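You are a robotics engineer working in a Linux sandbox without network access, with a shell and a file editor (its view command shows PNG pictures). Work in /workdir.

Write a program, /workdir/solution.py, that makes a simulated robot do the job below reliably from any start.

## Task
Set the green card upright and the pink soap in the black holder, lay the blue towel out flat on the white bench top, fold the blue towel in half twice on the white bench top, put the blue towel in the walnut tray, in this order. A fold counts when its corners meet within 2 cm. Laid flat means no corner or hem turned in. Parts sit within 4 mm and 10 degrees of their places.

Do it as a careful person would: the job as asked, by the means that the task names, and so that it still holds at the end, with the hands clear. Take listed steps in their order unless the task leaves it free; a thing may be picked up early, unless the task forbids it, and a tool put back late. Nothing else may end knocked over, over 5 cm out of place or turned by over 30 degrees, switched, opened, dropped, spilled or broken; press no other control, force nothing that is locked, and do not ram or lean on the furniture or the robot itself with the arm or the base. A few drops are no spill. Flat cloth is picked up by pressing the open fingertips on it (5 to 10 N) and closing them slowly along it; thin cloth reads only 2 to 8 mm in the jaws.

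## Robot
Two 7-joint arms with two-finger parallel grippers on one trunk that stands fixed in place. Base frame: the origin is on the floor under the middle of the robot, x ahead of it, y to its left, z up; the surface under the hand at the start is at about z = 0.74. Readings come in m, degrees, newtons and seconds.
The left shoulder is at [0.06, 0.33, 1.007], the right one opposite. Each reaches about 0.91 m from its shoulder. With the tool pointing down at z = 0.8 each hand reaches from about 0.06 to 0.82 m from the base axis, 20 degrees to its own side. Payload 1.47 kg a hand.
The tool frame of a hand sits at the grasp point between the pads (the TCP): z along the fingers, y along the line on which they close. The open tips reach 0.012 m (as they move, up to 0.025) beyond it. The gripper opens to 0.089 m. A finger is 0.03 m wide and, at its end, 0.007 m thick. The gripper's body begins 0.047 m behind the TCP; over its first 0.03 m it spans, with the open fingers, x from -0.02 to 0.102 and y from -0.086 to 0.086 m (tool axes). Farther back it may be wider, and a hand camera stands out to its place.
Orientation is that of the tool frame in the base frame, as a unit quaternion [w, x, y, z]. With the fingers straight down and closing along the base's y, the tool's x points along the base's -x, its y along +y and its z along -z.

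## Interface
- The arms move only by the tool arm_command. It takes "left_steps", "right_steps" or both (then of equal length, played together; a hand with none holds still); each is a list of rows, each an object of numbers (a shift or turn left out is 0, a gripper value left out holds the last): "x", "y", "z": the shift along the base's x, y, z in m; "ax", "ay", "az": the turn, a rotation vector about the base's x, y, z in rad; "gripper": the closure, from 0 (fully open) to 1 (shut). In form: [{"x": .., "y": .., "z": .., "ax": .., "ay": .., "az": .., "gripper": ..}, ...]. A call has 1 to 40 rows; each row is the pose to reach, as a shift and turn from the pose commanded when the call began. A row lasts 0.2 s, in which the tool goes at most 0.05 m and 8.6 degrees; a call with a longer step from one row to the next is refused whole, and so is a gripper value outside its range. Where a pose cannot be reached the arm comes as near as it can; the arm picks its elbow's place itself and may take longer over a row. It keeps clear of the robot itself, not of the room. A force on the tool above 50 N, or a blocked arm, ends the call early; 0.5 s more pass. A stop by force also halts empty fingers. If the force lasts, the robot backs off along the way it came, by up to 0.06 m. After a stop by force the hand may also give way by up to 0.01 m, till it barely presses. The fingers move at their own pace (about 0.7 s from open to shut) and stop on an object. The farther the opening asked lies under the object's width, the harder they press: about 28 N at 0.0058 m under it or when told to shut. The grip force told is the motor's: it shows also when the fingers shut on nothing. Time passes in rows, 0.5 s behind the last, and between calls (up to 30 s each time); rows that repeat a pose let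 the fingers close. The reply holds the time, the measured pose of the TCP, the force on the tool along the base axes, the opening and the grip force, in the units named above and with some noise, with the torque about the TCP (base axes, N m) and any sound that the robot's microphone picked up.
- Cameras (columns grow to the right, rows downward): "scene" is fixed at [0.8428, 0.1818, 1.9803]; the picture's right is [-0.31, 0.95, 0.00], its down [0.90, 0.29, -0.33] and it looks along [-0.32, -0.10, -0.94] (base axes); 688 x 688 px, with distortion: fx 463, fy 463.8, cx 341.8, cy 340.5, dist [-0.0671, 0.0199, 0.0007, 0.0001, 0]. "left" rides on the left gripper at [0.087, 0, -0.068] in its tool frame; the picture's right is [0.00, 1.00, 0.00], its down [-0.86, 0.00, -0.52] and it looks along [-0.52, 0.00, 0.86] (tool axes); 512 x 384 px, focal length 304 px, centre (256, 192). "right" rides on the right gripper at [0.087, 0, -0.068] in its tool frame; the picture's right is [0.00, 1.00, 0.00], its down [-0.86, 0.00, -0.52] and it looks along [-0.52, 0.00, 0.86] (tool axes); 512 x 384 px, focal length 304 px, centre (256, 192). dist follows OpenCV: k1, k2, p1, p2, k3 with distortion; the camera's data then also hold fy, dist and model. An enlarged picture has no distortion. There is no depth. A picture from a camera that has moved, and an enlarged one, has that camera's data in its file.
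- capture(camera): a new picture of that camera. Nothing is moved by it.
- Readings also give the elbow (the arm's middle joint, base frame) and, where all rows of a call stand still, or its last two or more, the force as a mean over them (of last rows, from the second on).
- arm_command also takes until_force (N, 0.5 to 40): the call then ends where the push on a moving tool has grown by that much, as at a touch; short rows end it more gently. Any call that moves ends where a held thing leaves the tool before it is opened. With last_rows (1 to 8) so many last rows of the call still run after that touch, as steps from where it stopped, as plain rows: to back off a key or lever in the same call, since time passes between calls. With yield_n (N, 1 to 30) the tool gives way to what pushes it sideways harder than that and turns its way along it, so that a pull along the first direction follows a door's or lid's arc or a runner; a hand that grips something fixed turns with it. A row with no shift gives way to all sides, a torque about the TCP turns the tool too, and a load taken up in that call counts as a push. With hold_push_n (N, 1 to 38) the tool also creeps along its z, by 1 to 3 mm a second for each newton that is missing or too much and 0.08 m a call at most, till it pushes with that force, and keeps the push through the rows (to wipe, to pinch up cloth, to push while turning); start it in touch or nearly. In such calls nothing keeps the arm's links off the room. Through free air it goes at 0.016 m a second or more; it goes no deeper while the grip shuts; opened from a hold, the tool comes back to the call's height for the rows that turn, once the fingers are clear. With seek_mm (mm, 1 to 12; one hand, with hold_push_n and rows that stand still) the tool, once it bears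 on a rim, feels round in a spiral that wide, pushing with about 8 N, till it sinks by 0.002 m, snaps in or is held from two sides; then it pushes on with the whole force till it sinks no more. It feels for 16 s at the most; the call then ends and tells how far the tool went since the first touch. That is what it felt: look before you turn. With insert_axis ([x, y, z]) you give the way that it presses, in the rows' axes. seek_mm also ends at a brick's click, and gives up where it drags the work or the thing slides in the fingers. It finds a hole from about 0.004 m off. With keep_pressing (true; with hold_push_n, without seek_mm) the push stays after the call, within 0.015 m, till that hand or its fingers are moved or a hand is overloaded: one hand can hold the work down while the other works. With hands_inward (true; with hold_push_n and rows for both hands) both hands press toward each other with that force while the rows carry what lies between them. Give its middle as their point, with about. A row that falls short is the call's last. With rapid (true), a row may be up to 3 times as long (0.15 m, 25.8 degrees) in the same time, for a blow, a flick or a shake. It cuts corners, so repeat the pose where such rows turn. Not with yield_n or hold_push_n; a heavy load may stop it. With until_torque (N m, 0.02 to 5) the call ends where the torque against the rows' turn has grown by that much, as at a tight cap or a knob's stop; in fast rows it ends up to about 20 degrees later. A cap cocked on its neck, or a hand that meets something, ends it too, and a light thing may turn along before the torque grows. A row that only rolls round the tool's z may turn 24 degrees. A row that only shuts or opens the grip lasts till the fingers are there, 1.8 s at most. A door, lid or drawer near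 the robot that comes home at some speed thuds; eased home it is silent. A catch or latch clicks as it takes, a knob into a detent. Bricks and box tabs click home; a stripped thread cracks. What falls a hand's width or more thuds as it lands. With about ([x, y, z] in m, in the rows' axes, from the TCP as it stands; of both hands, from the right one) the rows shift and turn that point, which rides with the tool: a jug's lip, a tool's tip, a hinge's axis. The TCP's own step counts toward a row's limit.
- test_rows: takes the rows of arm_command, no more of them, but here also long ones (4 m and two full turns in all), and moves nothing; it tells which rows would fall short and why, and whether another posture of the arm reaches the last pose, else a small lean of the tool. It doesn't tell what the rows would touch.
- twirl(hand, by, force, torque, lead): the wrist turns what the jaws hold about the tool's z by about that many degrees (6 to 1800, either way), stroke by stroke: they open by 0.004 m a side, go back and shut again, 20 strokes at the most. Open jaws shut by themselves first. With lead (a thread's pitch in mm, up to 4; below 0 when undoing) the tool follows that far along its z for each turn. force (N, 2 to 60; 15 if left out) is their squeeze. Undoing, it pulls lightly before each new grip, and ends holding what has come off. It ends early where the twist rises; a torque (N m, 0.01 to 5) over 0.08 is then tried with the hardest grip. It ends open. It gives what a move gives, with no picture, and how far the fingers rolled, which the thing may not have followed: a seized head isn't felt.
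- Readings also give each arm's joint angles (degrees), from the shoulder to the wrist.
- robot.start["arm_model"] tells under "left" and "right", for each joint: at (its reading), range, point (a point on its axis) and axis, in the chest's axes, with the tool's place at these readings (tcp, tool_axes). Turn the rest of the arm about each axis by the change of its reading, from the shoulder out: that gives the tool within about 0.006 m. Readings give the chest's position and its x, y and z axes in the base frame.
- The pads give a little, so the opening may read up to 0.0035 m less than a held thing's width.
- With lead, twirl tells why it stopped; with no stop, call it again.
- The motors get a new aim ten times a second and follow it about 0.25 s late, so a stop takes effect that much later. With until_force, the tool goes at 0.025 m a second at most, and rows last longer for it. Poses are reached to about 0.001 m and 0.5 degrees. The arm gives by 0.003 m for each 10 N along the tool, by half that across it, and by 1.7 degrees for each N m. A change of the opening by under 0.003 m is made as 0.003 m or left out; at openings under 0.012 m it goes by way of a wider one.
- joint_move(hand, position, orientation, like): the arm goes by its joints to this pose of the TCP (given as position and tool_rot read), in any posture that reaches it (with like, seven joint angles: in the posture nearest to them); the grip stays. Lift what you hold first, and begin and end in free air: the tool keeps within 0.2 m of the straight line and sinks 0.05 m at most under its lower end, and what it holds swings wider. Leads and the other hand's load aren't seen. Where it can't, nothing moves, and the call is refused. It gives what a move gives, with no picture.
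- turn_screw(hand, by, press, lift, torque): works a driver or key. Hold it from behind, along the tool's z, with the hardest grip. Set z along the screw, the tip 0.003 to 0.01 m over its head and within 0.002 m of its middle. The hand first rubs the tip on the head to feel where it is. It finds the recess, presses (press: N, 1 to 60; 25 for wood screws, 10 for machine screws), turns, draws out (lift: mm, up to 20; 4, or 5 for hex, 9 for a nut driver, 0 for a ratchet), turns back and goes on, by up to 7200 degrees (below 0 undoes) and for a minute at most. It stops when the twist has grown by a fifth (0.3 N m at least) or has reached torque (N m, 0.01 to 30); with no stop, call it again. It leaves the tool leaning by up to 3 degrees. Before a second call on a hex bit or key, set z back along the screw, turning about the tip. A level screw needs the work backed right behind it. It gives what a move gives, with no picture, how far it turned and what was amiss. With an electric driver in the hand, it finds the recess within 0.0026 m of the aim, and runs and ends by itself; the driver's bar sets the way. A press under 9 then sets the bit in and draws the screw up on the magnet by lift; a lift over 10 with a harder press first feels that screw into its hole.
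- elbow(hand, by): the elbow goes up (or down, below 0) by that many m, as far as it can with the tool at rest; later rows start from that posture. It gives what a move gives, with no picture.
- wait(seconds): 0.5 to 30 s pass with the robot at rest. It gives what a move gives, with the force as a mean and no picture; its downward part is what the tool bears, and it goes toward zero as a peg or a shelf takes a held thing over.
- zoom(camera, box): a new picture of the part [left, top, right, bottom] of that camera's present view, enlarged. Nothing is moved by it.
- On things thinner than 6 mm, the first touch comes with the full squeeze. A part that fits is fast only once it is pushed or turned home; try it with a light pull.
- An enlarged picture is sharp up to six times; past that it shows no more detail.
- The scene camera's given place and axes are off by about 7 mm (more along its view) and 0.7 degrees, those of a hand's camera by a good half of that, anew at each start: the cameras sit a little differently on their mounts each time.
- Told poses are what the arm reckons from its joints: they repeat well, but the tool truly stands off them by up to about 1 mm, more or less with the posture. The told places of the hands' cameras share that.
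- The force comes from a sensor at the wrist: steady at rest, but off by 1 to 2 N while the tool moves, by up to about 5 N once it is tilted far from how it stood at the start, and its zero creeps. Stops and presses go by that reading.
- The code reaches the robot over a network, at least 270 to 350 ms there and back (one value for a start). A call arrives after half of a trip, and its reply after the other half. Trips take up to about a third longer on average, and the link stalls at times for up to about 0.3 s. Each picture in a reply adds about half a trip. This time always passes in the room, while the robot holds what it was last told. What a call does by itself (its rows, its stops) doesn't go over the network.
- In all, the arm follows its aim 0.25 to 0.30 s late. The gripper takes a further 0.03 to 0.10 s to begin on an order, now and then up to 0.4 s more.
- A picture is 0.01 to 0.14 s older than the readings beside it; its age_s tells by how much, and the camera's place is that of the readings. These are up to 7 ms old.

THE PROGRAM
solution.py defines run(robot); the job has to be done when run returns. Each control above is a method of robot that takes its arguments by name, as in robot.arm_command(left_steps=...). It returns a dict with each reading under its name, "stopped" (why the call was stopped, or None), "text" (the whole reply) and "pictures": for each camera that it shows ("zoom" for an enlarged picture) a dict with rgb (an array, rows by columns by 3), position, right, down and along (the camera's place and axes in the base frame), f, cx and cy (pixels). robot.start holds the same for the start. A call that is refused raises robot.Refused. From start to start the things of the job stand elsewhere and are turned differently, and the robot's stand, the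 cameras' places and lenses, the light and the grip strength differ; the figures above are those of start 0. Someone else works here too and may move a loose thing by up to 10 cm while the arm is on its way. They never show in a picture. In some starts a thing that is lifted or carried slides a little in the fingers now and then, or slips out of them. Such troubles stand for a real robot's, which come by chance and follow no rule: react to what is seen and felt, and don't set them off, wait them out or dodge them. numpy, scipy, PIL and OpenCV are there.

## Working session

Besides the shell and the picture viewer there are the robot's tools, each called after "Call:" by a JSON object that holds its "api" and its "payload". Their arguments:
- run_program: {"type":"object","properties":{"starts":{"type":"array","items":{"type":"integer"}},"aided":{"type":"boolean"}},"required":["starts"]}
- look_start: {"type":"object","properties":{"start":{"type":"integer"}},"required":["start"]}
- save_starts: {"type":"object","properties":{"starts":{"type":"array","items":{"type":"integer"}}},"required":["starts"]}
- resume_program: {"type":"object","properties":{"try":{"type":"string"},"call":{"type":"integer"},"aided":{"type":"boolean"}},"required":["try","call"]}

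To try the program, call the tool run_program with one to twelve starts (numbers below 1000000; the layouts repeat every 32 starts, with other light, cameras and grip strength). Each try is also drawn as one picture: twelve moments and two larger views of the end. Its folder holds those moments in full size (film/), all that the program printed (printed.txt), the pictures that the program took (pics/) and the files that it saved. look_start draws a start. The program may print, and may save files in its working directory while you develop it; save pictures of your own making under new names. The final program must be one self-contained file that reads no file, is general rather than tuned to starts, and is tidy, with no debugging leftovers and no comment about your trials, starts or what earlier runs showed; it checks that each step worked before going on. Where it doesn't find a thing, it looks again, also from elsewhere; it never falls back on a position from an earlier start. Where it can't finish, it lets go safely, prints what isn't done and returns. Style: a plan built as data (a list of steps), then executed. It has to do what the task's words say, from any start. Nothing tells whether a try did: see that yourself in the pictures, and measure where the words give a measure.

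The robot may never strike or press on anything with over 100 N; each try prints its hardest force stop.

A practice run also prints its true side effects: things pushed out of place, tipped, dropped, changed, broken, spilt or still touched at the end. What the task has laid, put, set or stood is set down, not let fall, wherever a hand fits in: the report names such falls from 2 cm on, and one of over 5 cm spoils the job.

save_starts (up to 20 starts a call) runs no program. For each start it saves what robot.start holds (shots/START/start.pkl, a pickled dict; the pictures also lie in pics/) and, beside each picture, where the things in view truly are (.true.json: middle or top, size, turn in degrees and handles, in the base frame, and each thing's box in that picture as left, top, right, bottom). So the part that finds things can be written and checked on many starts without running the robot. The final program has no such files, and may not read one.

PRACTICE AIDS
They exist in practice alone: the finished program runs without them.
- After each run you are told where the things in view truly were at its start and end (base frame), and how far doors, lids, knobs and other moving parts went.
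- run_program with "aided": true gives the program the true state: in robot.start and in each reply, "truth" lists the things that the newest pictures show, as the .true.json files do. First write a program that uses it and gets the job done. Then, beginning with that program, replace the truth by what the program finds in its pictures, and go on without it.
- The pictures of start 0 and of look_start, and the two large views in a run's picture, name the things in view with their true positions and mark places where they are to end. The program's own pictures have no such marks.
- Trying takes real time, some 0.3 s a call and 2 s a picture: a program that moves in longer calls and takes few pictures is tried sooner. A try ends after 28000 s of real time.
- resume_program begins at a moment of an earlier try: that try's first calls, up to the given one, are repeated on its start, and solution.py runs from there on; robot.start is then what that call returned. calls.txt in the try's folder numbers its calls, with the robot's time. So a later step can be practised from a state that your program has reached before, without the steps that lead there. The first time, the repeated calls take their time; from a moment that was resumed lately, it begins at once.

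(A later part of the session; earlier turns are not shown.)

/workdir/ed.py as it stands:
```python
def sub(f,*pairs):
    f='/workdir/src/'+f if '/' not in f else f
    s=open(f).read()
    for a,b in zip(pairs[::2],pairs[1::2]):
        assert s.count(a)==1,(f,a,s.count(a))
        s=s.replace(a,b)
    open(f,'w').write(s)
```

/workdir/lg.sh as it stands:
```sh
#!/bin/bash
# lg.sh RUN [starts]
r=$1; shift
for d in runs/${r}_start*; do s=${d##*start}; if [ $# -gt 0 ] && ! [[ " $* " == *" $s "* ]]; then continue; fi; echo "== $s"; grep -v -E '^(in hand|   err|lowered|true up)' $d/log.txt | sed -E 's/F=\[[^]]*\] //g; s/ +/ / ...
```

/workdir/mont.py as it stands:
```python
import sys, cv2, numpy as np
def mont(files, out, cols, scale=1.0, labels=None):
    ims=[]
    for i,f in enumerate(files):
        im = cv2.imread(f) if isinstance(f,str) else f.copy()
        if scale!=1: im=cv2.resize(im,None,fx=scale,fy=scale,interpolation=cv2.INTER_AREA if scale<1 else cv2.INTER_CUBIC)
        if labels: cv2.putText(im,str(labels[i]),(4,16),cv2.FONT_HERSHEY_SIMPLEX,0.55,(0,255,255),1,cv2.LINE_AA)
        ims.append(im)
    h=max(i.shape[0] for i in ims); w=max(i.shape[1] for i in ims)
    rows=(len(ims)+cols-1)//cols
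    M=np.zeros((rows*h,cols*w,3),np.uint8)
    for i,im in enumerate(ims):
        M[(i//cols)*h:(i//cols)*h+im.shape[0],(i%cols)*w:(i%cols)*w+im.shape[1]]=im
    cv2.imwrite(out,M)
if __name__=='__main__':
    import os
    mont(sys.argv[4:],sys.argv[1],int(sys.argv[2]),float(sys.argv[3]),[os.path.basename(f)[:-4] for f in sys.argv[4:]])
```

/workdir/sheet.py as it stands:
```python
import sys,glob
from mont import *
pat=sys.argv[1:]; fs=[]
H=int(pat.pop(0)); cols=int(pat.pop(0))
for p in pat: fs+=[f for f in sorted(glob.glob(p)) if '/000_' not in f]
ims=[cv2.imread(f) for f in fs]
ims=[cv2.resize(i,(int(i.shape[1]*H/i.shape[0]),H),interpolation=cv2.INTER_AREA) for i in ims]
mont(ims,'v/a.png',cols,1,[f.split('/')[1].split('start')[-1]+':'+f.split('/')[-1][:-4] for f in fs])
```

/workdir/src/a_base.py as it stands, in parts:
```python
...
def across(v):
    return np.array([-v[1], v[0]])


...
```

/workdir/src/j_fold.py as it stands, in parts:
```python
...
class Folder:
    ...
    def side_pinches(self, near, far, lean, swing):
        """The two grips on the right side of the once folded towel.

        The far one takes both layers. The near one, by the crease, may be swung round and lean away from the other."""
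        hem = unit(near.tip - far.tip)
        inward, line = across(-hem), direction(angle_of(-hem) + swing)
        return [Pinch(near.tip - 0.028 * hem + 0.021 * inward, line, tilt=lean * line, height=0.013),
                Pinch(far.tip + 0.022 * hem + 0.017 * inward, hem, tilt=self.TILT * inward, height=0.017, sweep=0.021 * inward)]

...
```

```bash
cd /workdir; W=200 ./lg.sh 118 | grep -v -E 'raised'; python3 sheet.py 300 6 'runs/118_start12/o_*'
```

```text
== 12
resumed /workdir/runs/117_start12/ck_209.pkl
[444 rt1] CK 209 STEP 5 fold the blue towel in half again
[444 rt2] look 210 area 0.51 open 0.52 | 0.2 #3 d211 | 0.6 #1 d209
 tray gap 0.008920054468066999
 again walnut tray [-1. -1. 0.] False
 survey {'tray': [563, -444], 'soap': [351, 267], 'card': [403, 261], 'lder': [368, 272]}
[464 rt19] look 220 area 0.51 open 0.52 | 0.1 #3 d211 | 0.7 #1 d209
 second fold (np.float64(4.274689085169303), ('left', 'right'), (0, 0), {'left': 180, 'right': 180})
 close 223 left doubt 0.0 moved [-11. -0.] #3 d221.3
 close 224 right doubt 3.0 moved [-3. 2.] #3 d2.4
[485.6 rt50] pinched lean [0, 14] l: p=[ 0.449 -0.254 0.745] o=0.0108 r: p=[ 0.618 -0.218 0.745] o=0.0084
 close 228 left doubt 1.6 moved [-26. -24.] #1 d219.5
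 close 229 right doubt 5.8 moved [-20. -2.] #1 d1.5
 OVER rel [[-6, 10], [-4, -52], [-4, -50]] z [3, 8, 60, 78] hands [[-20, -49], [-191, -69]] seen [-6.0, 11.0] base [603.0, 33.0] [0.0069, 0.0099]
 layers 234 right est [[16, 4], [8, 17], [0, 21]] 23.7 | true [[-6, 10], [-12, 11], [-8, -11]] SPREAD 22.8 top err [-5, 2]
 overhang 1.2
 layers 239 right est [[16, 6], [8, 17], [0, 21]] 21.8 | true [[-6, 10], [-12, 11], [-8, -11]] SPREAD 22.8 top err [-3, 1]
 layers 244 right est [[15, 3], [7, 15], [-3, 19]] 24.5 | true [[-7, 10], [-13, 12], [-9, -7]] SPREAD 19.9 top err [-2, 0]
 layers 249 right est [[15, 3], [6, 16], [4, 18]] 18.0 | true [[-8, 10], [-14, 10], [-9, -5]] SPREAD 17.5 top err [-2, -5]
 layers 254 right est [[16, 2], [16, 4], [5, 9]] 16.5 | true [[-9, 2], [-14, 2], [-9, -2]] SPREAD 14.0 top err [-3, -5]
 layers 259 right est [[19, 0], [18, 2], [-2, 10]] 23.3 | true [[-9, 1], [-15, 2], [-10, 0]] SPREAD 15.0 top err [-4, -5]
 survey {'tray': [563, -444], 'soap': [351, 267], 'card': [403, 261], 'lder': [368, 272]}
[550 rt145] look 263 area 0.26 open 0.27 | 0.1 #0 d252 | 0.2 #2 d146 | 5.6 #0 d207
 sides [140. 211. 143.9 212.1] filled 1.119 yaw 19 [ 0.516 -0.039]
[550 rt145] TRUE layers [[0, 0], [-8, 3], [-14, 6], [-10, 2]] z [3, 7, 11, 29] # [2, 1, 0, 3] SPREAD 15.0 open 0.27 top 0.781
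 plain True
 layers 264 scene est [[9, -11], [1, 1], [1, 1]] 15.0 | true [[-8, 3], [-14, 6], [-10, 2]] SPREAD 15.0 top err [2, -4]
[550 rt146] CK 264 STEP 6 put the blue towel in the walnut t
[550 rt147] look 265 area 0.26 open 0.27 | 0.0 #2 d145 | 0.3 #0 d252 | 5.1 #0 d208
 carrier [(np.float64(616.0387121075823), 'left', 180), (np.float64(23.658408884112674), 'right', 180)]
[563.2 rt161] pinched lean [14] l: p=[0.3 0.52 1. ] o=0.0399 r: p=[ 0.523 -0.039 0.749] o=0.0183
 again walnut tray [-1. 2. 0.] False
[580 rt199] look 277 area 0.25 open 0.26 | 0.5 #3 d143 | 4.0 #3 d244
 layers 279 right est [[12, -3], [1, 8], [0, 9]] 17.7 | true [[-7, 6], [-9, 8], [-5, -2]] SPREAD 11.7 top err [-4, 1]
 layers 284 right est [[12, -4], [0, 8], [-2, 9]] 18.6 | true [[-6, 5], [-9, 8], [-4, -2]] SPREAD 11.7 top err [-4, 2]
 survey {'tray': [563, -444], 'soap': [351, 267], 'card': [403, 260], 'lder': [368, 272]}
 again walnut tray [0. 0. 0.] True
[598 rt228] look 289 area 0.25 open 0.27 | 0.1 #3 d143
 over the rim -34.3
[598 rt229] look 290 area 0.25 open 0.27 | 0.1 #3 d142 | 4.5 #3 d245
 sides [134.3 210.5 148.2 201.9] filled 1.113 yaw 13 [ 0.565 -0.442]
[598 rt229] TRUE layers [[0, 0], [-6, 6], [-8, 8], [-4, -2]] z [8, 11, 17, 27] # [2, 1, 0, 3] SPREAD 11.7 open 0.27 top 0.786
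 plain True
 layers 291 scene est [[5, 2], [-3, 11], [-5, 12]] 13.2 | true [[-6, 6], [-8, 8], [-4, -2]] SPREAD 11.7 top err [5, -3]
[598 rt230] END []
```

```bash
cd /workdir; python3 - <<'E'
from ed import sub
sub('src/j_fold.py','line, tilt=lean * line, height=0.013),','line, tilt=lean * line, height=0.013, sweep=0.021 * across(line)),','0.028 * hem + 0.021 * inward','0.028 * hem + 0.019 * inward')
E
python3 sheet.py 330 5 'runs/113_start6/o_103.png' 'runs/113_start6/o_121.png' 'runs/113_start12/o_149.png' 'runs/113_start12/o_169.png' 'runs/113_start9/o_*[0-9][0-9][0-9].png'; grep -E "flat\?|TRUE open" runs/11[0-3]*/log.txt runs/109*/log.txt | cut -c1-110 | paste - - | sed -E 's/runs\/[0-9]+_start[0-9]+\/log.txt: +TRUE//' | head -50
```

```text
runs/112_start10/log.txt:  flat? [-130.  -45.  -83. -132. -178.  -98.] 0.985 0.936	runs/112_start10/log.txt:  flat? [-55.   7. -83. -70. -70. -60.] 0.985 1.101
 open 0.73 top 0.779	runs/112_start10/log.txt:  flat? [  1. -72.  -6.   6. -32. -29.] 0.985 1.041
 open 0.91 top 0.767	runs/112_start14/log.txt:  flat? [-1.  1. -7.  5.  6. -5.] 1.001 1.027
 open 1.0 top 0.748	runs/112_start21/log.txt:  flat? [ -3. -32.  -4. -38. -39. -22.] 0.985 1.025
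 open 0.92 top 0.758	runs/112_start21/log.txt:  flat? [-2.  2. -2.  1.  2. -1.] 0.989 1.026
 open 1.0 top 0.749	runs/112_start21/log.txt:  flat? [   3. -192.  -98. -184. -186. -175.] 0.985 1.057
runs/112_start3/log.txt:  flat? [-139.  -74.  -60.  -49.  -92. -121.] 0.985 1.115	runs/112_start3/log.txt:  flat? [ 0. -5. -4.  0.  0. -5.] 0.985 1.03
 open 1.0 top 0.753	runs/113_start12/log.txt:  flat? [ -1.   2. -20. -69. -42. -28.] 0.985 1.043
 open 0.91 top 0.773	runs/113_start12/log.txt:  flat? [ -4. -36.   0. -32. -24. -34.] 0.985 1.021
 open 0.93 top 0.76	runs/113_start12/log.txt:  flat? [-2.  3. -6.  3. -1.  1.] 0.992 1.027
 open 1.0 top 0.748	runs/113_start12/log.txt:  flat? [-165. -241. -195. -220. -271. -313.] 0.985 1.245
runs/113_start6/log.txt:  flat? [  2. -25.   2. -30. -27. -15.] 0.985 1.014	 open 0.93 top 0.761
runs/113_start6/log.txt:  flat? [  3. -30.   2. -26. -16. -27.] 0.985 1.017	 open 0.93 top 0.76
runs/113_start6/log.txt:  flat? [  4. -26.   3. -26. -22. -17.] 0.985 1.015	 open 0.94 top 0.76
runs/113_start6/log.txt:  flat? [  4. -26.   3. -26. -15. -24.] 0.985 1.015	 open 0.94 top 0.76
runs/113_start6/log.txt:  flat? [-3.  2. -3.  2. -2.  2.] 1.003 1.02	 open 1.0 top 0.75
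runs/113_start6/log.txt:  flat? [-154. -216. -137. -216. -261. -261.] 0.985 1.077	runs/113_start9/log.txt:  flat? [-124.  -14.  -41.    4.  -31.  -65.] 0.985 1.096
 open 0.75 top 0.772	runs/113_start9/log.txt:  flat? [  2. -31.   6. -26. -19. -23.] 0.985 1.021
 open 0.93 top 0.76	runs/113_start9/log.txt:  flat? [ -2. -27.   6. -25. -20. -20.] 0.985 1.025
 open 0.94 top 0.761	
```

View /workdir/v/a.png

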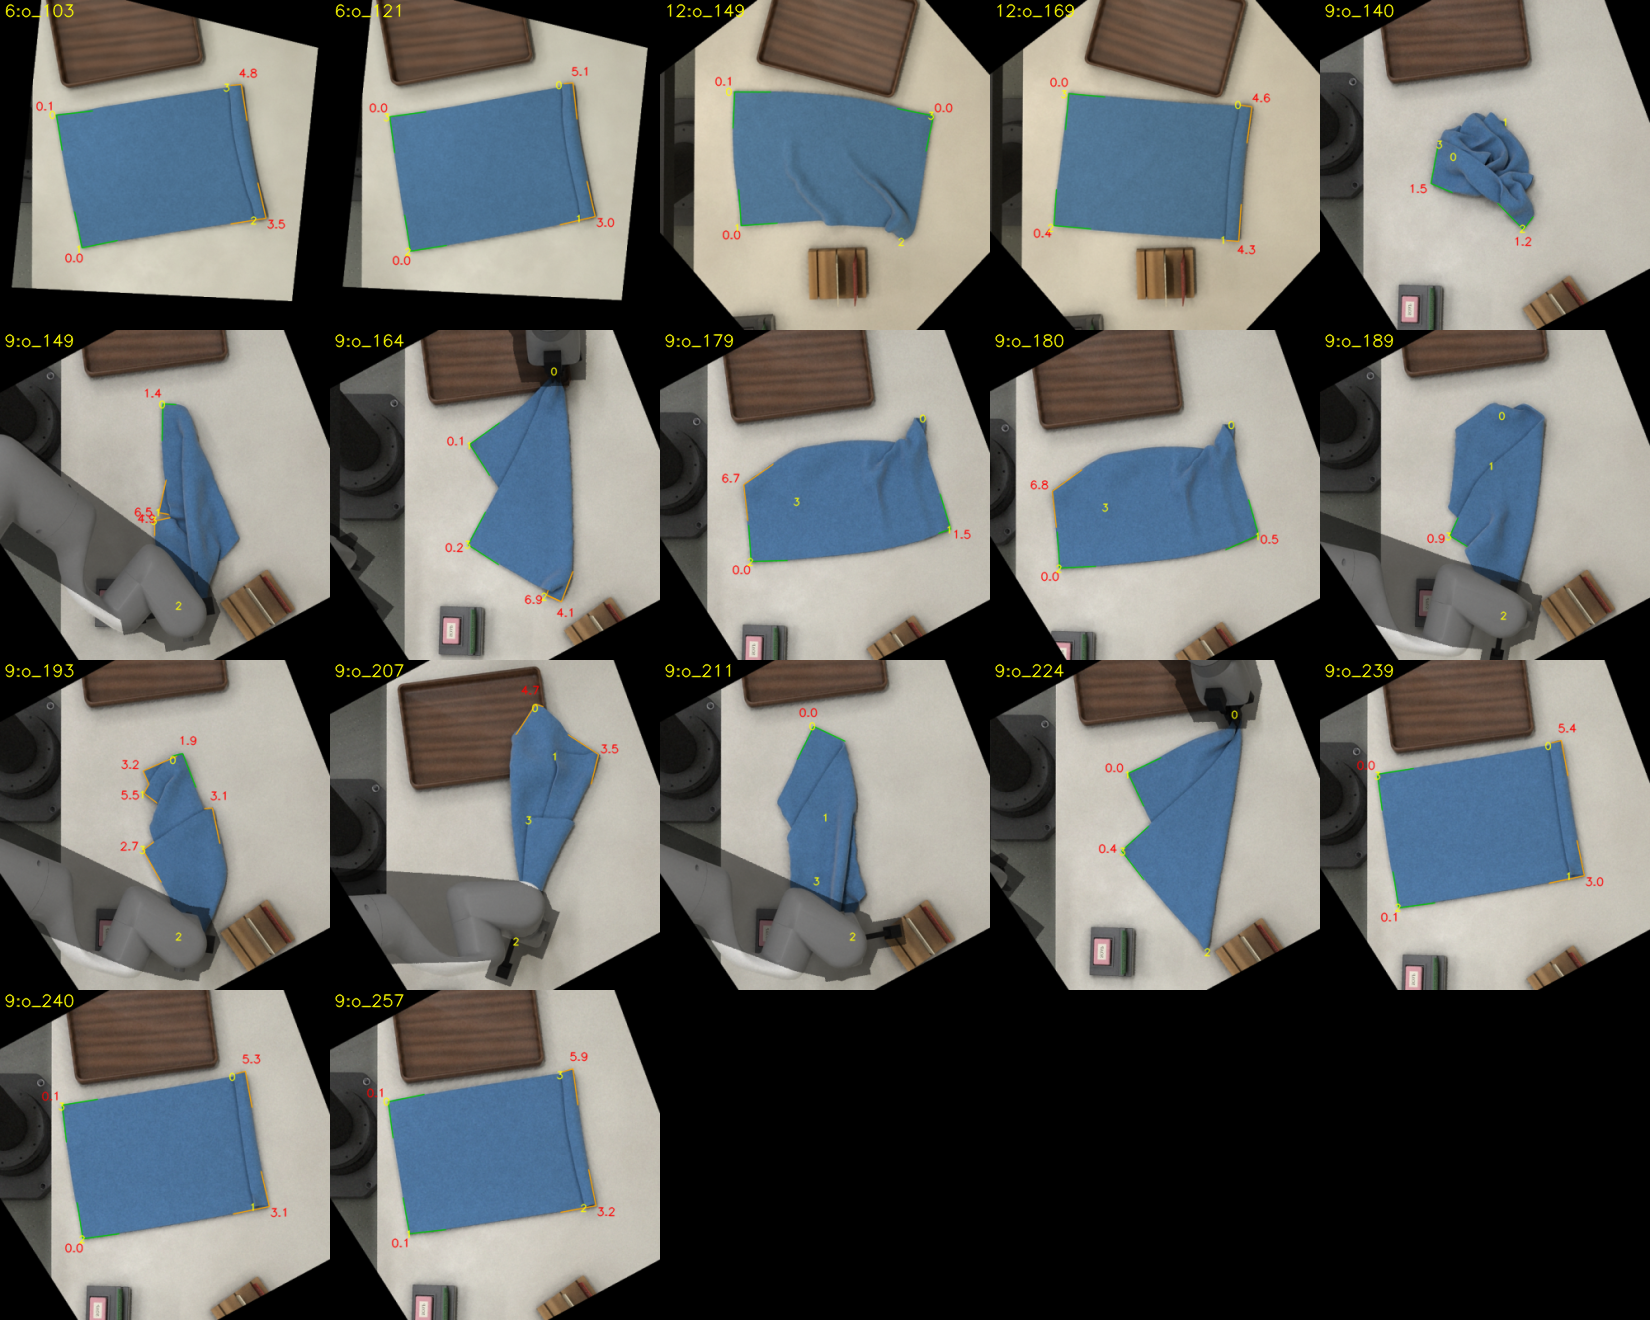

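```bash
cd /workdir; ls; wc -l src/*; cat build.py; cat dev.py
```

```text
build.py
dev.py
e1.py
e2.py
ed.py
ev.sh
ex.sh
final.py
lay.py
lg.sh
mont.py
pics
runs
sheet.py
shots
solution.py
src
src_v1
start0
t1.py
t10.py
t11.py
t12.py
t13.py
t14.py
t15.py
t2.py
t20.py
t21.py
t22.py
t23.py
t24.py
t25.py
t26.py
t27.py
t28.py
t3.py
t30.py
t31.py
t32.py
t4.py
t5.py
t6.py
t7.py
t8.py
t9.py
v
variant
   157 src/a_base.py
   238 src/b_rig.py
   205 src/c_view.py
   211 src/d_shape.py
   122 src/e_outline.py
   192 src/f_station.py
   227 src/g_parts.py
   318 src/h_cloth.py
   190 src/i_flat.py
   249 src/j_fold.py
    65 src/k_plan.py
  2174 total
import glob,re
s=''.join(open(f).read() for f in sorted(glob.glob('/workdir/src/*.py')))
s=''.join(l for l in s.splitlines(True) if not l.rstrip().endswith('# DEV'))
open('/workdir/final.py','w').write(s); compile(s,'final','exec'); print(len(s.splitlines()),'lines')
import glob, os, time, json
for _f in sorted(glob.glob('/workdir/src/*.py')):
    exec(compile(open(_f).read(), _f, 'exec'), globals())
np.set_printoptions(precision=4, suppress=True, linewidth=200)
def truth(r, name):
    st = r.state if hasattr(r,'state') else r
    for t in st.get('truth') or []:
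        if t['name']==name: return t
def proj(p, X):
    v=np.asarray(X)-p['position']; return np.array([p['cx']+p['f']*(v@p['right'])/(v@p['along']), p['cy']+p['f']*(v@p['down'])/(v@p['along'])])
def szoom(rig, X, half=0.25):
    p=rig.robot.start['pictures']['scene'] if 'scene' in rig.robot.start['pictures'] else None
    if p is None:
        p=rig.call('capture',camera='scene')['pictures']['scene']; rig.robot.start['pictures']['scene']=p
    u,w=proj(p,X); s=half*p['f']/((np.asarray(X)-p['position'])@p['along'])
    return rig.call('zoom',camera='scene',box=[int(max(u-s,0)),int(max(w-s,0)),int(min(u+s,688)),int(min(w+s,688))])
def log(*a):
    print(*a,file=open('log.txt','a'))
def show(rig, tag):
    s=rig.state
    log(f"[{s['clock']:.1f} rt{time.time()-T0:.0f}] {tag} {(s.get('stopped') or '')[:70]}", *[f"{h[0]}: p={rig.position(h).round(3)} F={rig.force(h)} o={rig.opening(h)}" for h in HANDS])
T0=time.time()

def xpinch(rig, poses, force=6, opening=0.04, n=2):
    rig.move({h:[p.but(z=max(p.position[2]+0.05,0.83),opening=opening),p] for h,p in poses.items()})
    P={h:p.but(z=0.748) for h,p in poses.items()}
    rig.move({h:[p] for h,p in P.items()},speed=0.1)
    P={h:rig.pose(h) for h in poses}
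    rig.play({h:[p]*3+[p.but(opening=o) for o in np.linspace(opening,0,n+1)[1:]] for h,p in P.items()},hold_push_n=force); show(rig,'pinched')
def near_heading(rig,h,pos,hd):
    az=rig.chain[h].azimuth(pos); return az+wrap(hd-az,180)
def park(rig):
    rig.move({'left':[Pose([0.25,0.55,1.0],45,opening=0.04)],'right':[Pose([0.25,-0.55,1.0],-45,opening=0.04)]})
def tc(rig):
    t=truth(rig,'blue towel'); C=np.array(t['own_corners']); log('  corners',C.tolist(),'open',t['lies_open'],'top',t['top_z'],'edges',np.linalg.norm(C-np.roll(C,-1,0),axis=1).round(3)); return C
def variant():
    n=int(open('/workdir/variant').read()); open('/workdir/variant','w').write(str(n+1)); log('variant',n); return n
def look(rig,half=0.3):
    c=truth(rig,'blue towel')['centre']; szoom(rig,c,half); return tc(rig)
def aside(rig,hands=HANDS):
    rig.move({h:[Pose([0.30,0.42*(1 if h=='left' else -1),0.95],rig.pose(h).heading,opening=0.04)] for h in hands})

def autolean(rig,h,p):
    d=np.asarray(p)-rig.chain[h].shoulder; r=np.linalg.norm(d[:2])
    for l in np.radians(np.arange(0,62,2)):
        if math.hypot(r-0.272*math.sin(l)-0.076*math.cos(l), d[2]+0.272*math.cos(l)-0.076*math.sin(l))<0.62: break
    return unit(d[:2])*math.degrees(l)
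def xfold(rig,src,dst,opening=0.04,inset=0.014,short=0.047,peak=0.35,zend=0.755,lean0=0):
    P={}; d={}
    for h in src:
        d[h]=unit(dst[h]-src[h]); p=at_height(src[h]+d[h]*inset,0.78)
        hd=near_heading(rig,h,p,angle_of(d[h])+90)
        P[h]=Pose(p,hd,direction(hd)*(lean0.get(h,0) if lean0 else 0))
    xpinch(rig,P,opening=opening)
    way={}
    for h in src:
        a=P[h].position[:2]; b=dst[h]-d[h]*short; L=np.linalg.norm(b-a)
        pts=[at_height(a+(b-a)*(0.5*(1-np.cos(t))/2+0.5*t/np.pi),0.745+(zend-0.745)*t/np.pi+peak*L*np.sin(t)) for t in np.linspace(0,np.pi,9)[1:]]
        way[h]=[P[h].but(position=q,lean=autolean(rig,h,q)) for q in pts]
    rig.move(way,speed=0.15); show(rig,'over'); look(rig,0.25)
    rig.move({h:[rig.pose(h).but(opening=0.04)]+[rig.pose(h).but(z=0.88,lean=autolean(rig,h,rig.pose(h).but(z=0.88).position))] for h in src},speed=0.2); show(rig,'released')
    aside(rig,list(src))
def epinch(rig,h,edge,d,force,opening,tilt,gap=0.003,z=0.752,sweep=0.0):
    p=at_height(edge+d*(opening/2-gap),z); P=Pose(p,near_heading(rig,h,p,angle_of(d)+90),d*tilt)
    rig.move({h:[P.but(z=0.81,opening=opening),P]})
    rig.play({h:[P]*4+[P.but(opening=opening*(1-s),shift=at_height(d*sweep*s,0)) for s in (0.33,0.67,1)]+[P.but(opening=0,shift=at_height(d*sweep,0))]},hold_push_n=force)
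    show(rig,f'pinch F{force} o{opening} t{tilt} g{gap} s{sweep}')
    return P
def fold2(rig,h,src,dst,mode,opening=0.05,F=10,short=0.06,peak=0.45,zend=0.775,endlean=0,inset=None):
    d=unit(dst-src)
    p=at_height(src+d*(inset if inset is not None else opening/2+0.002 if mode=='A' else 0.018),0.752)
    P=Pose(p,near_heading(rig,h,p,angle_of(d)+(90 if mode=='A' else 0)))
    rig.move({h:[P.but(z=0.83,opening=opening),P]})
    rig.play({h:[P]*4+[P.but(opening=opening*s) for s in (0.5,0)]},hold_push_n=F); show(rig,'pinched')
    a=p[:2]; b=dst-d*short; L=np.linalg.norm(b-a)
    ts=np.linspace(0,np.pi,9)[1:]
    pts=[at_height(a+(b-a)*(0.5*(1-np.cos(t))/2+0.5*t/np.pi),0.748+(zend-0.748)*t/np.pi+peak*L*np.sin(t)) for t in ts]
    rig.move({h:[P.but(position=q,lean=autolean(rig,h,q)-d*endlean*t/np.pi) for q,t in zip(pts,ts)]},speed=0.15); show(rig,'over'); rig.call('capture',camera=h); tc(rig)
    Q=rig.pose(h)
    rig.move({h:[Q.but(opening=0.06),Q.but(z=0.88,lean=autolean(rig,h,Q.but(z=0.88).position))]},speed=0.2)
    aside(rig,[h])

def hzoom(rig,h,X,half):
    A=rig.tool(h).axes; pos=rig.tool(h).origin+A@[0.087,0,-0.068]
    p=dict(position=pos,right=A@[0,1,0],down=A@[-0.857,0,-0.515],along=A@[-0.515,0,0.857],f=304,cx=256,cy=192)
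    u,w=proj(p,X); s=half*304/((np.asarray(X)-pos)@p['along'])
    u=np.clip(u,s,512-s); w=np.clip(w,0.75*s,384-0.75*s)
    return rig.call('zoom',camera=h,box=[int(u-s),int(w-0.75*s),int(u+s),int(w+0.75*s)])

def spread(C):
    return np.linalg.norm(C[:,None,:2]-C[None,:,:2],axis=2).max().round(4)
def press_close(rig,P,F,op):
    Q={h:rig.pose(h) for h in P}
    rig.play({h:[q]*5+[q.but(opening=op*s) for s in (0.75,0.5,0.25,0)] for h,q in Q.items()},hold_push_n=F); show(rig,'pinched')
def arc(a,b,z0,z1,peak,n=8):
    L=np.linalg.norm(b-a); ts=np.linspace(0,np.pi,n+1)[1:]
    return [at_height(a+(b-a)*(0.5*(1-np.cos(t))/2+0.5*t/np.pi),z0+(z1-z0)*t/np.pi+peak*L*np.sin(t)) for t in ts], ts/np.pi
def rot2(a): return np.array([[np.cos(np.radians(a)),-np.sin(np.radians(a))],[np.sin(np.radians(a)),np.cos(np.radians(a))]])
def offs(rig,ref):
    t=truth(rig,'blue towel'); C=np.array(t['own_corners'])[:,:2]; Q=np.array(t['corners'])[:,:2]
    E=Q-np.roll(Q,1,0); a=np.degrees(np.angle(np.sum(np.linalg.norm(E,axis=1)*np.exp(4j*np.arctan2(E[:,1],E[:,0]))))/4); a=ref+wrap(a-ref,90)
    o=(C-C.mean(0))@rot2(a)*1000
    log('  offs',o.round(0).astype(int).tolist(),'ang',round(a),'spread',spread(C),'open',t['lies_open'],'top',t['top_z'],'centre',t['centre']); return o
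def apinch(rig,P,d,op,w,F,n=8):
    Q={h:rig.pose(h) for h in P}; D={h:at_height(d[h] if isinstance(d,dict) else d,0) for h in P}
    rig.play({h:[q]*6+[q.but(opening=op-(op-w)*s,shift=D[h]*(op-w)*s/2) for s in np.linspace(0,1,n+1)[1:]]+[q.but(opening=0,shift=D[h]*(op-w)/2)] for h,q in Q.items()},hold_push_n=F); show(rig,'pinched')
def fit(rig,h,p): return p.but(lean=autolean(rig,h,p.position),opening=p.opening)
def home(rig,hands=HANDS):
    for h in hands:
        s=1 if h=='left' else -1
        P=Pose([0.30,0.52*s,1.0],38*s); q=rig.chain[h].solve(P.tcp,P.axes)
        x,y,z,w=Rotation.from_matrix(P.axes).as_quat()
        try: rig.call('joint_move',hand=h,position=P.tcp.tolist(),orientation=[w,x,y,z],like=np.degrees(q).tolist())
        except rig.robot.Refused as e: log('refused',e)
        log('home',h,rig.state['clock'],rig.joints(h),rig.state['stopped'])

import pickle, traceback
_call=Rig.call
def _counted(self,control,**a):
    r=_call(self,control,**a); self.n=getattr(self,'n',0)+1
    if control=='arm_command' and ('short' in r['text'] or 'not reach' in r['text']): log('   TEXT',self.n,r['text'][:300].replace('\n',' '))
    return r
Rig.call=_counted
SHAPES={s.name:s for s in (HOLDER,CARD,SOAP,TRAY)}
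def checkpoint(st,tag='',extra=None):
    n=st.rig.n; log(f'[{st.rig.state["clock"]:.0f} rt{time.time()-T0:.0f}] CK {n} {tag}')
    pickle.dump(dict(n=n,pics=st.pics,mount={h:(f.origin,f.axes) for h,f in st.eyes.mount.items()},cast=st.eyes.cast,offset=st.eyes.offset,low=st.bench.low,
        things={s.name:(f.origin,f.axes) for s,f in st.things.items()},held={h:(s.name,g.origin,g.axes) for h,(s,g) in st.held.items()},clutter=st.clutter,heap=st.heap,extra=extra,clock=st.rig.state['clock'],tcp=st.rig.tool('left').origin),open(f'ck_{n}.pkl','wb'))
def station(robot):
    if robot.start['clock']<0.01:
        st=_Station(robot); st.pics=robot.start['pictures']; st.extra=None; return st,True
    for f in sorted(glob.glob('/workdir/runs/*/ck_*.pkl'),reverse=True):
        if f.split('/')[3].split('_start')[1].split('_')[0]!=os.getcwd().split('_start')[1].split('_')[0]: continue
        d=pickle.load(open(f,'rb'))
        if (CK in f if CK else -0.6<robot.start['clock']-d['clock']<7 and np.linalg.norm(d['tcp']-robot.start['left_position'])<0.003): break
    else: raise Exception('no checkpoint %s'%robot.start['clock'])
    log('resumed',f)
    robot.start['pictures']=d['pics']; st=_Station(robot); st.gauged=set(HANDS); st.pics=d['pics']; st.rig.n=d['n']
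    st.eyes.mount={h:Frame(*v) for h,v in d['mount'].items()}; st.eyes.cast=d['cast']; st.eyes.offset=d['offset']; st.bench.low=d['low']
    st.things={SHAPES[n]:Frame(*v) for n,v in d['things'].items()}; st.held.update({h:(SHAPES[n],Frame(o,a)) for h,(n,o,a) in d['held'].items()})
    st.clutter=d['clutter']; st.heap=d['heap']; st.extra=d['extra']; return st,False
def load(run,n,cam=None):
    f=glob.glob(f'/workdir/runs/{run}/pics/{n:03d}_*.json'); f=[x for x in f if 'true' not in x][0]; p=json.load(open(f)); p['rgb']=cv2.imread(f[:-5]+'.png')[...,::-1]
    v=View(p); ck=sorted(glob.glob(f'/workdir/runs/{run}/ck_*.pkl')) or sorted(glob.glob(f'/workdir/runs/*_start{run.split("start")[1]}/ck_*.pkl'))
    if ck:
        d=pickle.load(open(ck[-1],'rb')); cam=cam or ('scene' if v.position[2]>1.6 else 'left'); v.cast=d['cast'][cam]
        v.position=v.position+(d['offset'][cam] if cam=='scene' else (v.axes@d['mount'][cam][1].T)@d['offset'][cam])
        v.bench=Bench.__new__(Bench); v.bench.low=d['low']
    return v
def dev_parts(F,hand,part,holder):
    T={t['name']:t for t in F.rig.state.get('truth') or []}; tool=F.rig.tool(hand); g=F.station.held[hand][1]
    if part.shape.name in T and HOLDER.name in T:
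        log('   err(tool axes) held',((tool@g).outward(UP*part.shape.size[2]/2)-T[part.shape.name]['centre'])@tool.axes*1000,'holder',(holder.origin+UP*0.015-T[HOLDER.name]['centre'])@tool.axes*1000)
def dev_draw(v,O,C=None,size=400,z=TOP+0.005):
    im=np.ascontiguousarray(O.grid.from_above(v,z)[0][...,::-1]); im=np.clip(im*(200/max(np.percentile(im,90),60)),0,255).astype(np.uint8); im[~O.seen]//=2
    k=size/im.shape[0]; im=cv2.resize(im,None,fx=k,fy=k,interpolation=cv2.INTER_AREA)
    P=lambda p: tuple(np.round(O.grid.index(p)*k).astype(int).tolist())
    for c in O.corners[:5]:
        if c.doubt>7: continue
        col=(0,200,0) if c.doubt<2 else (0,165,255)
        for e,l in zip(c.edges,c.lengths): cv2.line(im,P(c.tip),P(c.tip+e*min(l,0.08)),col,1,cv2.LINE_AA)
        cv2.putText(im,'%.1f'%c.doubt,tuple(np.add(P(c.tip),-c.inward*16+[-12,4]).astype(int).tolist()),0,0.45,(0,0,255),1,cv2.LINE_AA)
    if C is not None:
        for i,c in enumerate(C): cv2.putText(im,str(i),tuple(np.add(P(c),(-4,4)).tolist()),0,0.4,(0,255,255),1,cv2.LINE_AA)
    return im
def dev_truth(c):
    t=truth(c.rig,'blue towel'); return (np.array(t['own_corners']),t['lies_open']) if t and 'own_corners' in t else (None,None)
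def dev_outline(c,view,O):
    C,op=dev_truth(c); n=c.rig.n
    cv2.imwrite(f'o_{n:03d}.png',dev_draw(view,O,C))
    log(f'[{c.rig.state["clock"]:.0f} rt{time.time()-T0:.0f}] look {n} area {O.area/LENGTH/WIDTH:.2f} open {op}',*['| %.1f %s'%(k.doubt,'' if C is None else '#%d d%.0f'%(np.linalg.norm(C[:,:2]-k.tip,axis=1).argmin(),1000*np.linalg.norm(C[:,:2]-k.tip,axis=1).min())) for k in O.corners[:4] if k.doubt<6])
def dev_corner(c,hand,view,O,corner,near):
    C,op=dev_truth(c); n=c.rig.n
    cv2.imwrite(f'c_{n:03d}.png',dev_draw(view,O,C,250))
    if not near: return log('  close',n,hand,'none')
    k=near[0]; log('  close',n,hand,'doubt %.1f moved'%k.doubt,((k.tip-corner.tip)*1000).round(),'' if C is None else '#%d d%.1f'%(np.linalg.norm(C[:,:2]-k.tip,axis=1).argmin(),1000*np.linalg.norm(C[:,:2]-k.tip,axis=1).min()))
def dev_fold(F,tag):
    if tag=='down': F.rig.call('capture',camera=max(F.cloth.holding,key=lambda h:F.rig.position(h)[0]))
    t=truth(F.rig,'blue towel')
    if not t or 'own_corners' not in t: return
    C=np.array(t['own_corners']); R=rot2(F.cloth.yaw); Z=((C[:,2]-TOP)*1000).round().astype(int).tolist(); C=C[:,:2]
    if spread(C)>0.15:
        out=[]
        for a,b in((0,3),(1,2)):
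            lo,hi=(a,b) if Z[a]<Z[b] else (b,a); out.append((((C[lo]@R)[1]),((C[hi]-C[lo])@R*1000).round().astype(int).tolist()))
        log(f'[{F.rig.state["clock"]:.0f} rt{time.time()-T0:.0f}]',tag,'top-base L,R',[o[1] for o in sorted(out,reverse=True)],'z',Z,'open',t['lies_open'])
    else:
        o=np.array(getattr(F,'order',np.argsort(Z))); log(f'[{F.rig.state["clock"]:.0f} rt{time.time()-T0:.0f}]',tag,'layers',((C[o]-C[o[0]])@R*1000).round().astype(int).tolist(),'z',np.array(Z)[o].tolist(),'#',o.tolist(),'SPREAD %.1f'%(spread(C)*1000),'open',t['lies_open'],'top',t['top_z'])
def dev_sheet(F,z,tag):
    K=F.sheet(z); T=np.array([k.tip for k in K]); log('  sides',(np.linalg.norm(T-np.roll(T,-1,0),axis=1)*1000).round(),'yaw %.0f'%F.yaw,T.mean(0).round(3)); dev_fold(F,tag)
X=dict(sweep=0.021,op=0.05,F=8,inset=0.017,tilt=14,end=0,short=0.063,z=0.06,comb=None,nearer=0.005,ahead=0.02,peak=0.35,speed=0.16,first=[np.linspace(0.1, 0.7, 6)],legs=((0.8,0.9,1.0),(1.0,)),top=0.08,tgap=0.008,tF=10,ttilt=14,zc=0.09,lc=14,th=0.015,more=0,path=[(0.15,0.09,14),(0.07,0.09,14),(0,0.03,14)])
def vary(V):
    v=V[variant()%len(V)]; X.update(v); log(v)
def dev_side(F,hand='right'):
    rig=F.rig; t=truth(rig,'blue towel'); C=np.array(t['own_corners']).mean(0); way=direction(F.cloth.yaw)
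    rig.travel({hand:Pose(at_height(C[:2]-across(way)*0.05+way*0.0,TOP+0.07),F.cloth.yaw,opening=0.089)})
    rig.call('capture',camera=hand); rig.rise([hand],TOP+0.14)

_Station=Station
def Station(robot): return station(robot)[0]
BEGIN=None; CK=None
def dev_begin(st,c):
    e=st.extra
    if isinstance(e,dict): c.centre,c.yaw=e['centre'],e['yaw']
    return BEGIN if BEGIN is not None else e['index'] if isinstance(e,dict) else 0
STOP_AT=None; MAXT=1500; MAXBACK=1; _seen=[]
def dev_step(st,c,index,step):
    checkpoint(st,'STEP %d %s'%(index,step.words[:34]),dict(index=index,centre=c.centre,yaw=c.yaw))
    _seen.append(index); back=sum(b<a for a,b in zip(_seen,_seen[1:]))
    if index==STOP_AT or back>MAXBACK or st.rig.state['clock']-st.rig.robot.start['clock']>MAXT: log('STOPPED'); raise Stop()
_run=run
def run(robot):
    try: _run(robot)
    except Stop: pass
def dev_dump(F,tag,view,**k):
    d={a:getattr(view,a) for a in ('rgb','position','axes','focal','centre','dist','size','clear','cast')}
    pickle.dump(dict(view=d,truth=truth(F.rig,'blue towel'),yaw=F.cloth.yaw,**k),open(f'd_{F.rig.n:03d}_{tag}.pkl','wb'))
def dev_after(F,bases):
    if not truth(F.rig,'blue towel'): return
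    for h,b in bases.items():
        if h==max(HANDS,key=lambda h:F.rig.position(h)[0]): dev_dump(F,h,F.eyes.look(h,F.station.level_points(b.tip-0.07,b.tip+0.07,2)),base=b.tip,edges=b.edges)
def dev_measure(F,tips):
    t=truth(F.rig,'blue towel')
    if not t: return
    if t['lies_open']>0.7: return log('  TRUE open',t['lies_open'],'top',t['top_z'])
    dev_fold(F,'TRUE')
def dev_end(st,c,left):
    log(f'[{st.rig.state["clock"]:.0f} rt{time.time()-T0:.0f}] END',[s.words for s in left])
def lay(rig,tag,order=None):
    t=truth(rig,'blue towel'); C=np.array(t['own_corners']); o=np.array(order if order is not None else np.argsort(C[:,2]))
    log(f'[{rig.state["clock"]:.0f} rt{time.time()-T0:.0f}]',tag,'base',(C[o[0],:2]*1000).round(1).tolist(),'rel',((C[o]-C[o[0]])[1:,:2]*1000).round().astype(int).tolist(),'z',((C[o,2]-TOP)*1000).round().astype(int).tolist(),'SPREAD %.1f'%(spread(C)*1000),'top',t['top_z'])
    return C[o]
class Stop(BaseException): pass
def dev_over(F,bases):
    rig=F.rig
    if not truth(rig,'blue towel'): return
    rig.call('capture',camera=max(HANDS,key=lambda h:rig.position(h)[0]))
    C=np.array(truth(rig,'blue towel')['own_corners']); R=rot2(F.cloth.yaw); o=np.argsort(C[:,2]); far=max(HANDS,key=lambda h:rig.position(h)[0])
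    if spread(C)<0.15:
        log('  OVER rel',((C[o]-C[o[0]])[1:,:2]@R*1000).round().astype(int).tolist(),'z',((C[o,2]-TOP)*1000).round().astype(int).tolist(),'hands',[((rig.position(h)-C[o[0]])[:2]@R*1000).round().astype(int).tolist() for h in (far,other(far))],'seen',((bases[far].tip-C[o[0],:2])@R*1000).round().tolist(),'base',(C[o[0],:2]*1000).round().tolist(),[rig.opening(h) for h in (far,other(far))])
def fold2_only(robot):
    st,_=station(robot); c=Cloth(st); dev_begin(st,c); F=Folder(c); F.second_fold(); lay(st.rig,'LANDED'); return F
def dev_film(F):
    if X.get('film'): F.rig.call('capture',camera=max(HANDS,key=lambda h:F.rig.position(h)[0]))
def dev_release(F,starts):
    rig=F.rig
    if not X.get('rel'): return
    P={h:rig.pose(h) for h in HANDS}; way=at_height(unit(sum(P[h].position-starts[h].position for h in HANDS)[:2]),0)
    rig.play({h:[p.but(way*f+UP*u,opening=o) for f,u,o in X['rel']] for h,p in P.items()}); F.cloth.holding.clear(); rig.rise(HANDS,TOP+0.14)
def quick2(robot):
    st,_=station(robot); c=Cloth(st); dev_begin(st,c); F=Folder(c); F.second_fold(); lay(st.rig,'LANDED'); return F
def nudge(rig,h,C,d,F,op,tilt,inx=0.025,gap=0.004,n=4):
    # left finger's inner face `gap` beyond the top layer's edge
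    P=Pose(at_height(C[3,:2]+(-inx,gap-op/2),TOP+0.026),0,(0,-tilt),opening=op)
    rig.travel({h:P},TOP+0.06)
    rig.play({h:[P]*3+[P.but((0,d*s/2,0),opening=op-d*s) for s in np.linspace(0,1,n+1)[1:]]+[P.but((0,d/2,0))]},hold_push_n=F); show(rig,'nudged')
    rig.call('capture',camera=h); lay(rig,'held',[3,0,1,2])
    rig.rise([h],TOP+0.09,0.08); rig.call('capture',camera=h); return lay(rig,f'F{F} d{d} op{op} tilt{tilt}',[3,0,1,2])
def worm(rig,h,C,d,F,op,inx=0.025,inset=0.012,n=5):
    P=Pose(at_height(C[3,:2]+(-inx,-inset-op/2),TOP+0.018),0,opening=op)
    rig.travel({h:P},TOP+0.06); S=np.linspace(0,1,n+1)[1:]
    rig.play({h:[P]*4+[P.but((0,d*s/2,0),opening=op-d*s) for s in S]+[P.but((0,d/2+d*s/2,0),opening=op-d+d*s) for s in S]+[P.but((0,d,0))]},hold_push_n=F); show(rig,'wormed')
    rig.call('capture',camera=h); lay(rig,'held',[3,0,1,2])
    rig.rise([h],TOP+0.09,0.08); rig.call('capture',camera=h); return lay(rig,f'worm F{F} d{d} op{op}',[3,0,1,2])
def tug(rig,h,C,d,F,op,inx=0.022,inset=0.01,z=0.04,n=4):
    P=Pose(at_height(C[3,:2]+(-inx,-inset-op/2),TOP+0.018),0,opening=op)
    rig.travel({h:P},TOP+0.06); S=np.linspace(0,1,n+1)[1:]
    rig.play({h:[P]*4+[P.but(opening=op-op*s) for s in S]},hold_push_n=F); show(rig,'pinched')
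    rig.go({h:[P.but(z=TOP+z),P.but((0,d,0),z=TOP+z),P.but((0,d,0),z=TOP+0.028)]},0.05)
    rig.call('capture',camera=h); lay(rig,'held',[3,0,1,2])
    Q=rig.pose(h); rig.play({h:[Q.but((0,op*s/2,0),opening=0.008+op*s) for s in S]})
    rig.rise([h],TOP+0.09,0.08); rig.call('capture',camera=h); return lay(rig,f'tug F{F} d{d} op{op}',[3,0,1,2])
def dev_layers(c,camera,view,corner,z,top,outer):
    t=truth(c.rig,'blue towel'); R=rot2(c.yaw); P=np.vstack([top,outer]); est=((outer-top)@R*1000).round().astype(int).tolist()
    d={a:getattr(view,a) for a in ('rgb','position','axes','focal','centre','dist','size','clear','cast')}
    pickle.dump(dict(view=d,truth=t,yaw=c.yaw,base=corner.tip,inward=corner.inward,z=z),open(f'l_{c.rig.n:03d}_{camera}.pkl','wb'))
    if not t or 'own_corners' not in t: return log('  layers',c.rig.n,camera,'est',est,'%.1f'%(spread(P)*1000))
    C=np.array(t['own_corners']); C=C[np.linalg.norm(C[:,:2]-corner.tip,axis=1)<0.1]; C=C[np.argsort(C[:,2])]
    if len(C): log('  layers',c.rig.n,camera,'est',est,'%.1f'%(spread(P)*1000),'| true',((C[1:,:2]-C[0,:2])@R*1000).round().astype(int).tolist(),'SPREAD %.1f'%(spread(C)*1000),'top err',((top-C[-1,:2])@R*1000).round().astype(int).tolist())
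def held_id(c,hand):
    C,_=dev_truth(c); return int(np.linalg.norm(C-c.rig.position(hand),axis=1).argmin())
def dev_trail(c,O,tag):
    C,op=dev_truth(c)
    if C is None: return
    h,=c.holding; a=held_id(c,h); p=c.rig.position(h)[:2]; out=[]
    for name,i in (('D',a^1),('B',3-a),('C',a^2)):
        near=[k for k in O.corners if np.linalg.norm(k.tip-C[i,:2])<0.018]
        out.append('%s r%.2f z%2.0f in%3.0f %s'%(name,np.linalg.norm(C[i,:2]-p),(C[i,2]-TOP)*1000,1000*np.linalg.norm(O.border-C[i,:2],axis=1).min(),'dbt%4.1f'%near[0].doubt if near else '  -    '))
    log('  TRAIL',c.rig.n,tag,h[0],'#%d'%a,'open %.2f'%op,'q3 %.0f'%c.rig.joints(h)[2],' | '.join(out))
def dev_held(c):
    if not truth(c.rig,'blue towel') and not getattr(c.rig,'aided',False): return
    c.rig.call('capture',camera='scene'); C,_=dev_truth(c)
    if C is None: return
    log('  HELD',*['%s #%d d%.0f o%.1f'%(h[0],held_id(c,h),1000*np.linalg.norm(C-c.rig.position(h),axis=1).min(),1000*c.rig.opening(h)) for h in c.holding])
def flat_only(robot):
    st=_Station(robot); st.pics=robot.start['pictures']; st.rig.aided=True; st.prepare(); c=Cloth(st); S=Spreader(c)
    try: execute2([Step("flat",S.spread,S.lies_flat,12)],st,c)
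    except Stop: pass
def execute2(steps,st,c):
    left=execute(steps,st,c); dev_end(st,c,left)
def dev_held(c):
    if not AIDED: return
    c.rig.call('capture',camera='scene'); C,_=dev_truth(c)
    if C is None: return
    log('  HELD',*['%s #%d d%.0f o%.1f'%(h[0],held_id(c,h),1000*np.linalg.norm(C-c.rig.position(h),axis=1).min(),1000*c.rig.opening(h)) for h in c.holding])
def run(robot):
    global AIDED
    AIDED='truth' in robot.start
    try: _run(robot)
    except Stop: pass
Rig.n=0
def shape4(F):
    o,K=F.cloth.sheet(TOP+0.018); T=np.array([k.tip for k in K]); log('  sides',(np.linalg.norm(T-np.roll(T,-1,0),axis=1)*1000).round(),'filled %.3f'%(o.area/cv2.contourArea(T.astype(np.float32)))); dev_fold(F,'TRUE'); F.rig.call('zoom',camera='scene',box=F.eyes.box('scene',F.station.level_points(T.mean(0)-0.15,T.mean(0)+0.15,2))) if hasattr(F.eyes,'box') else None
def one_hand(robot,hand,d,spring=0.058,z=0.06,twist=0,shift=0.0):
    st,_=station(robot); c=Cloth(st); dev_begin(st,c); F=Folder(c); rig=st.rig
    nl,nr,fr,fl=c.sheet(TOP+0.01)[1]; way=across(direction(c.yaw)); hem=unit(nr.tip-fr.tip); inward=across(-hem)
    mk=lambda k: Pinch(k.tip+d*hem+0.017*inward,hem,tilt=14*inward,height=0.017,sweep=0.021*inward)
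    facing=c.approach(hand,mk(fr))[1]; c.hover({hand:mk(fr)},{hand:facing})
    k=c.close_look(hand,fr,TOP+0.008) or fr
    c.pinch({hand:mk(k)},{hand:facing}); S={hand:rig.pose(hand)}
    base=fl.moved(k.tip-fr.tip+way*0.005); h2=unit(nl.tip-fl.tip)
    aim=lambda b:{hand:at_height(b.tip+(d-0.002+shift)*h2+spring*across(h2),TOP+z)}
    rig.go(F.arch(S,aim(base),np.linspace(0.1,0.7,6),14*way),0.12)
    base=c.close_look(hand,base,TOP+0.01,0.05) or base
    rig.go(F.arch(S,aim(base),(0.8,0.9,1.0),14*way),0.08); dev_fold(F,'over'); szoom(rig,at_height(base.tip,TOP),0.2)
    c.let_go([hand]); c.centre=c.centre+way*WIDTH/4; shape4(F); return F
```

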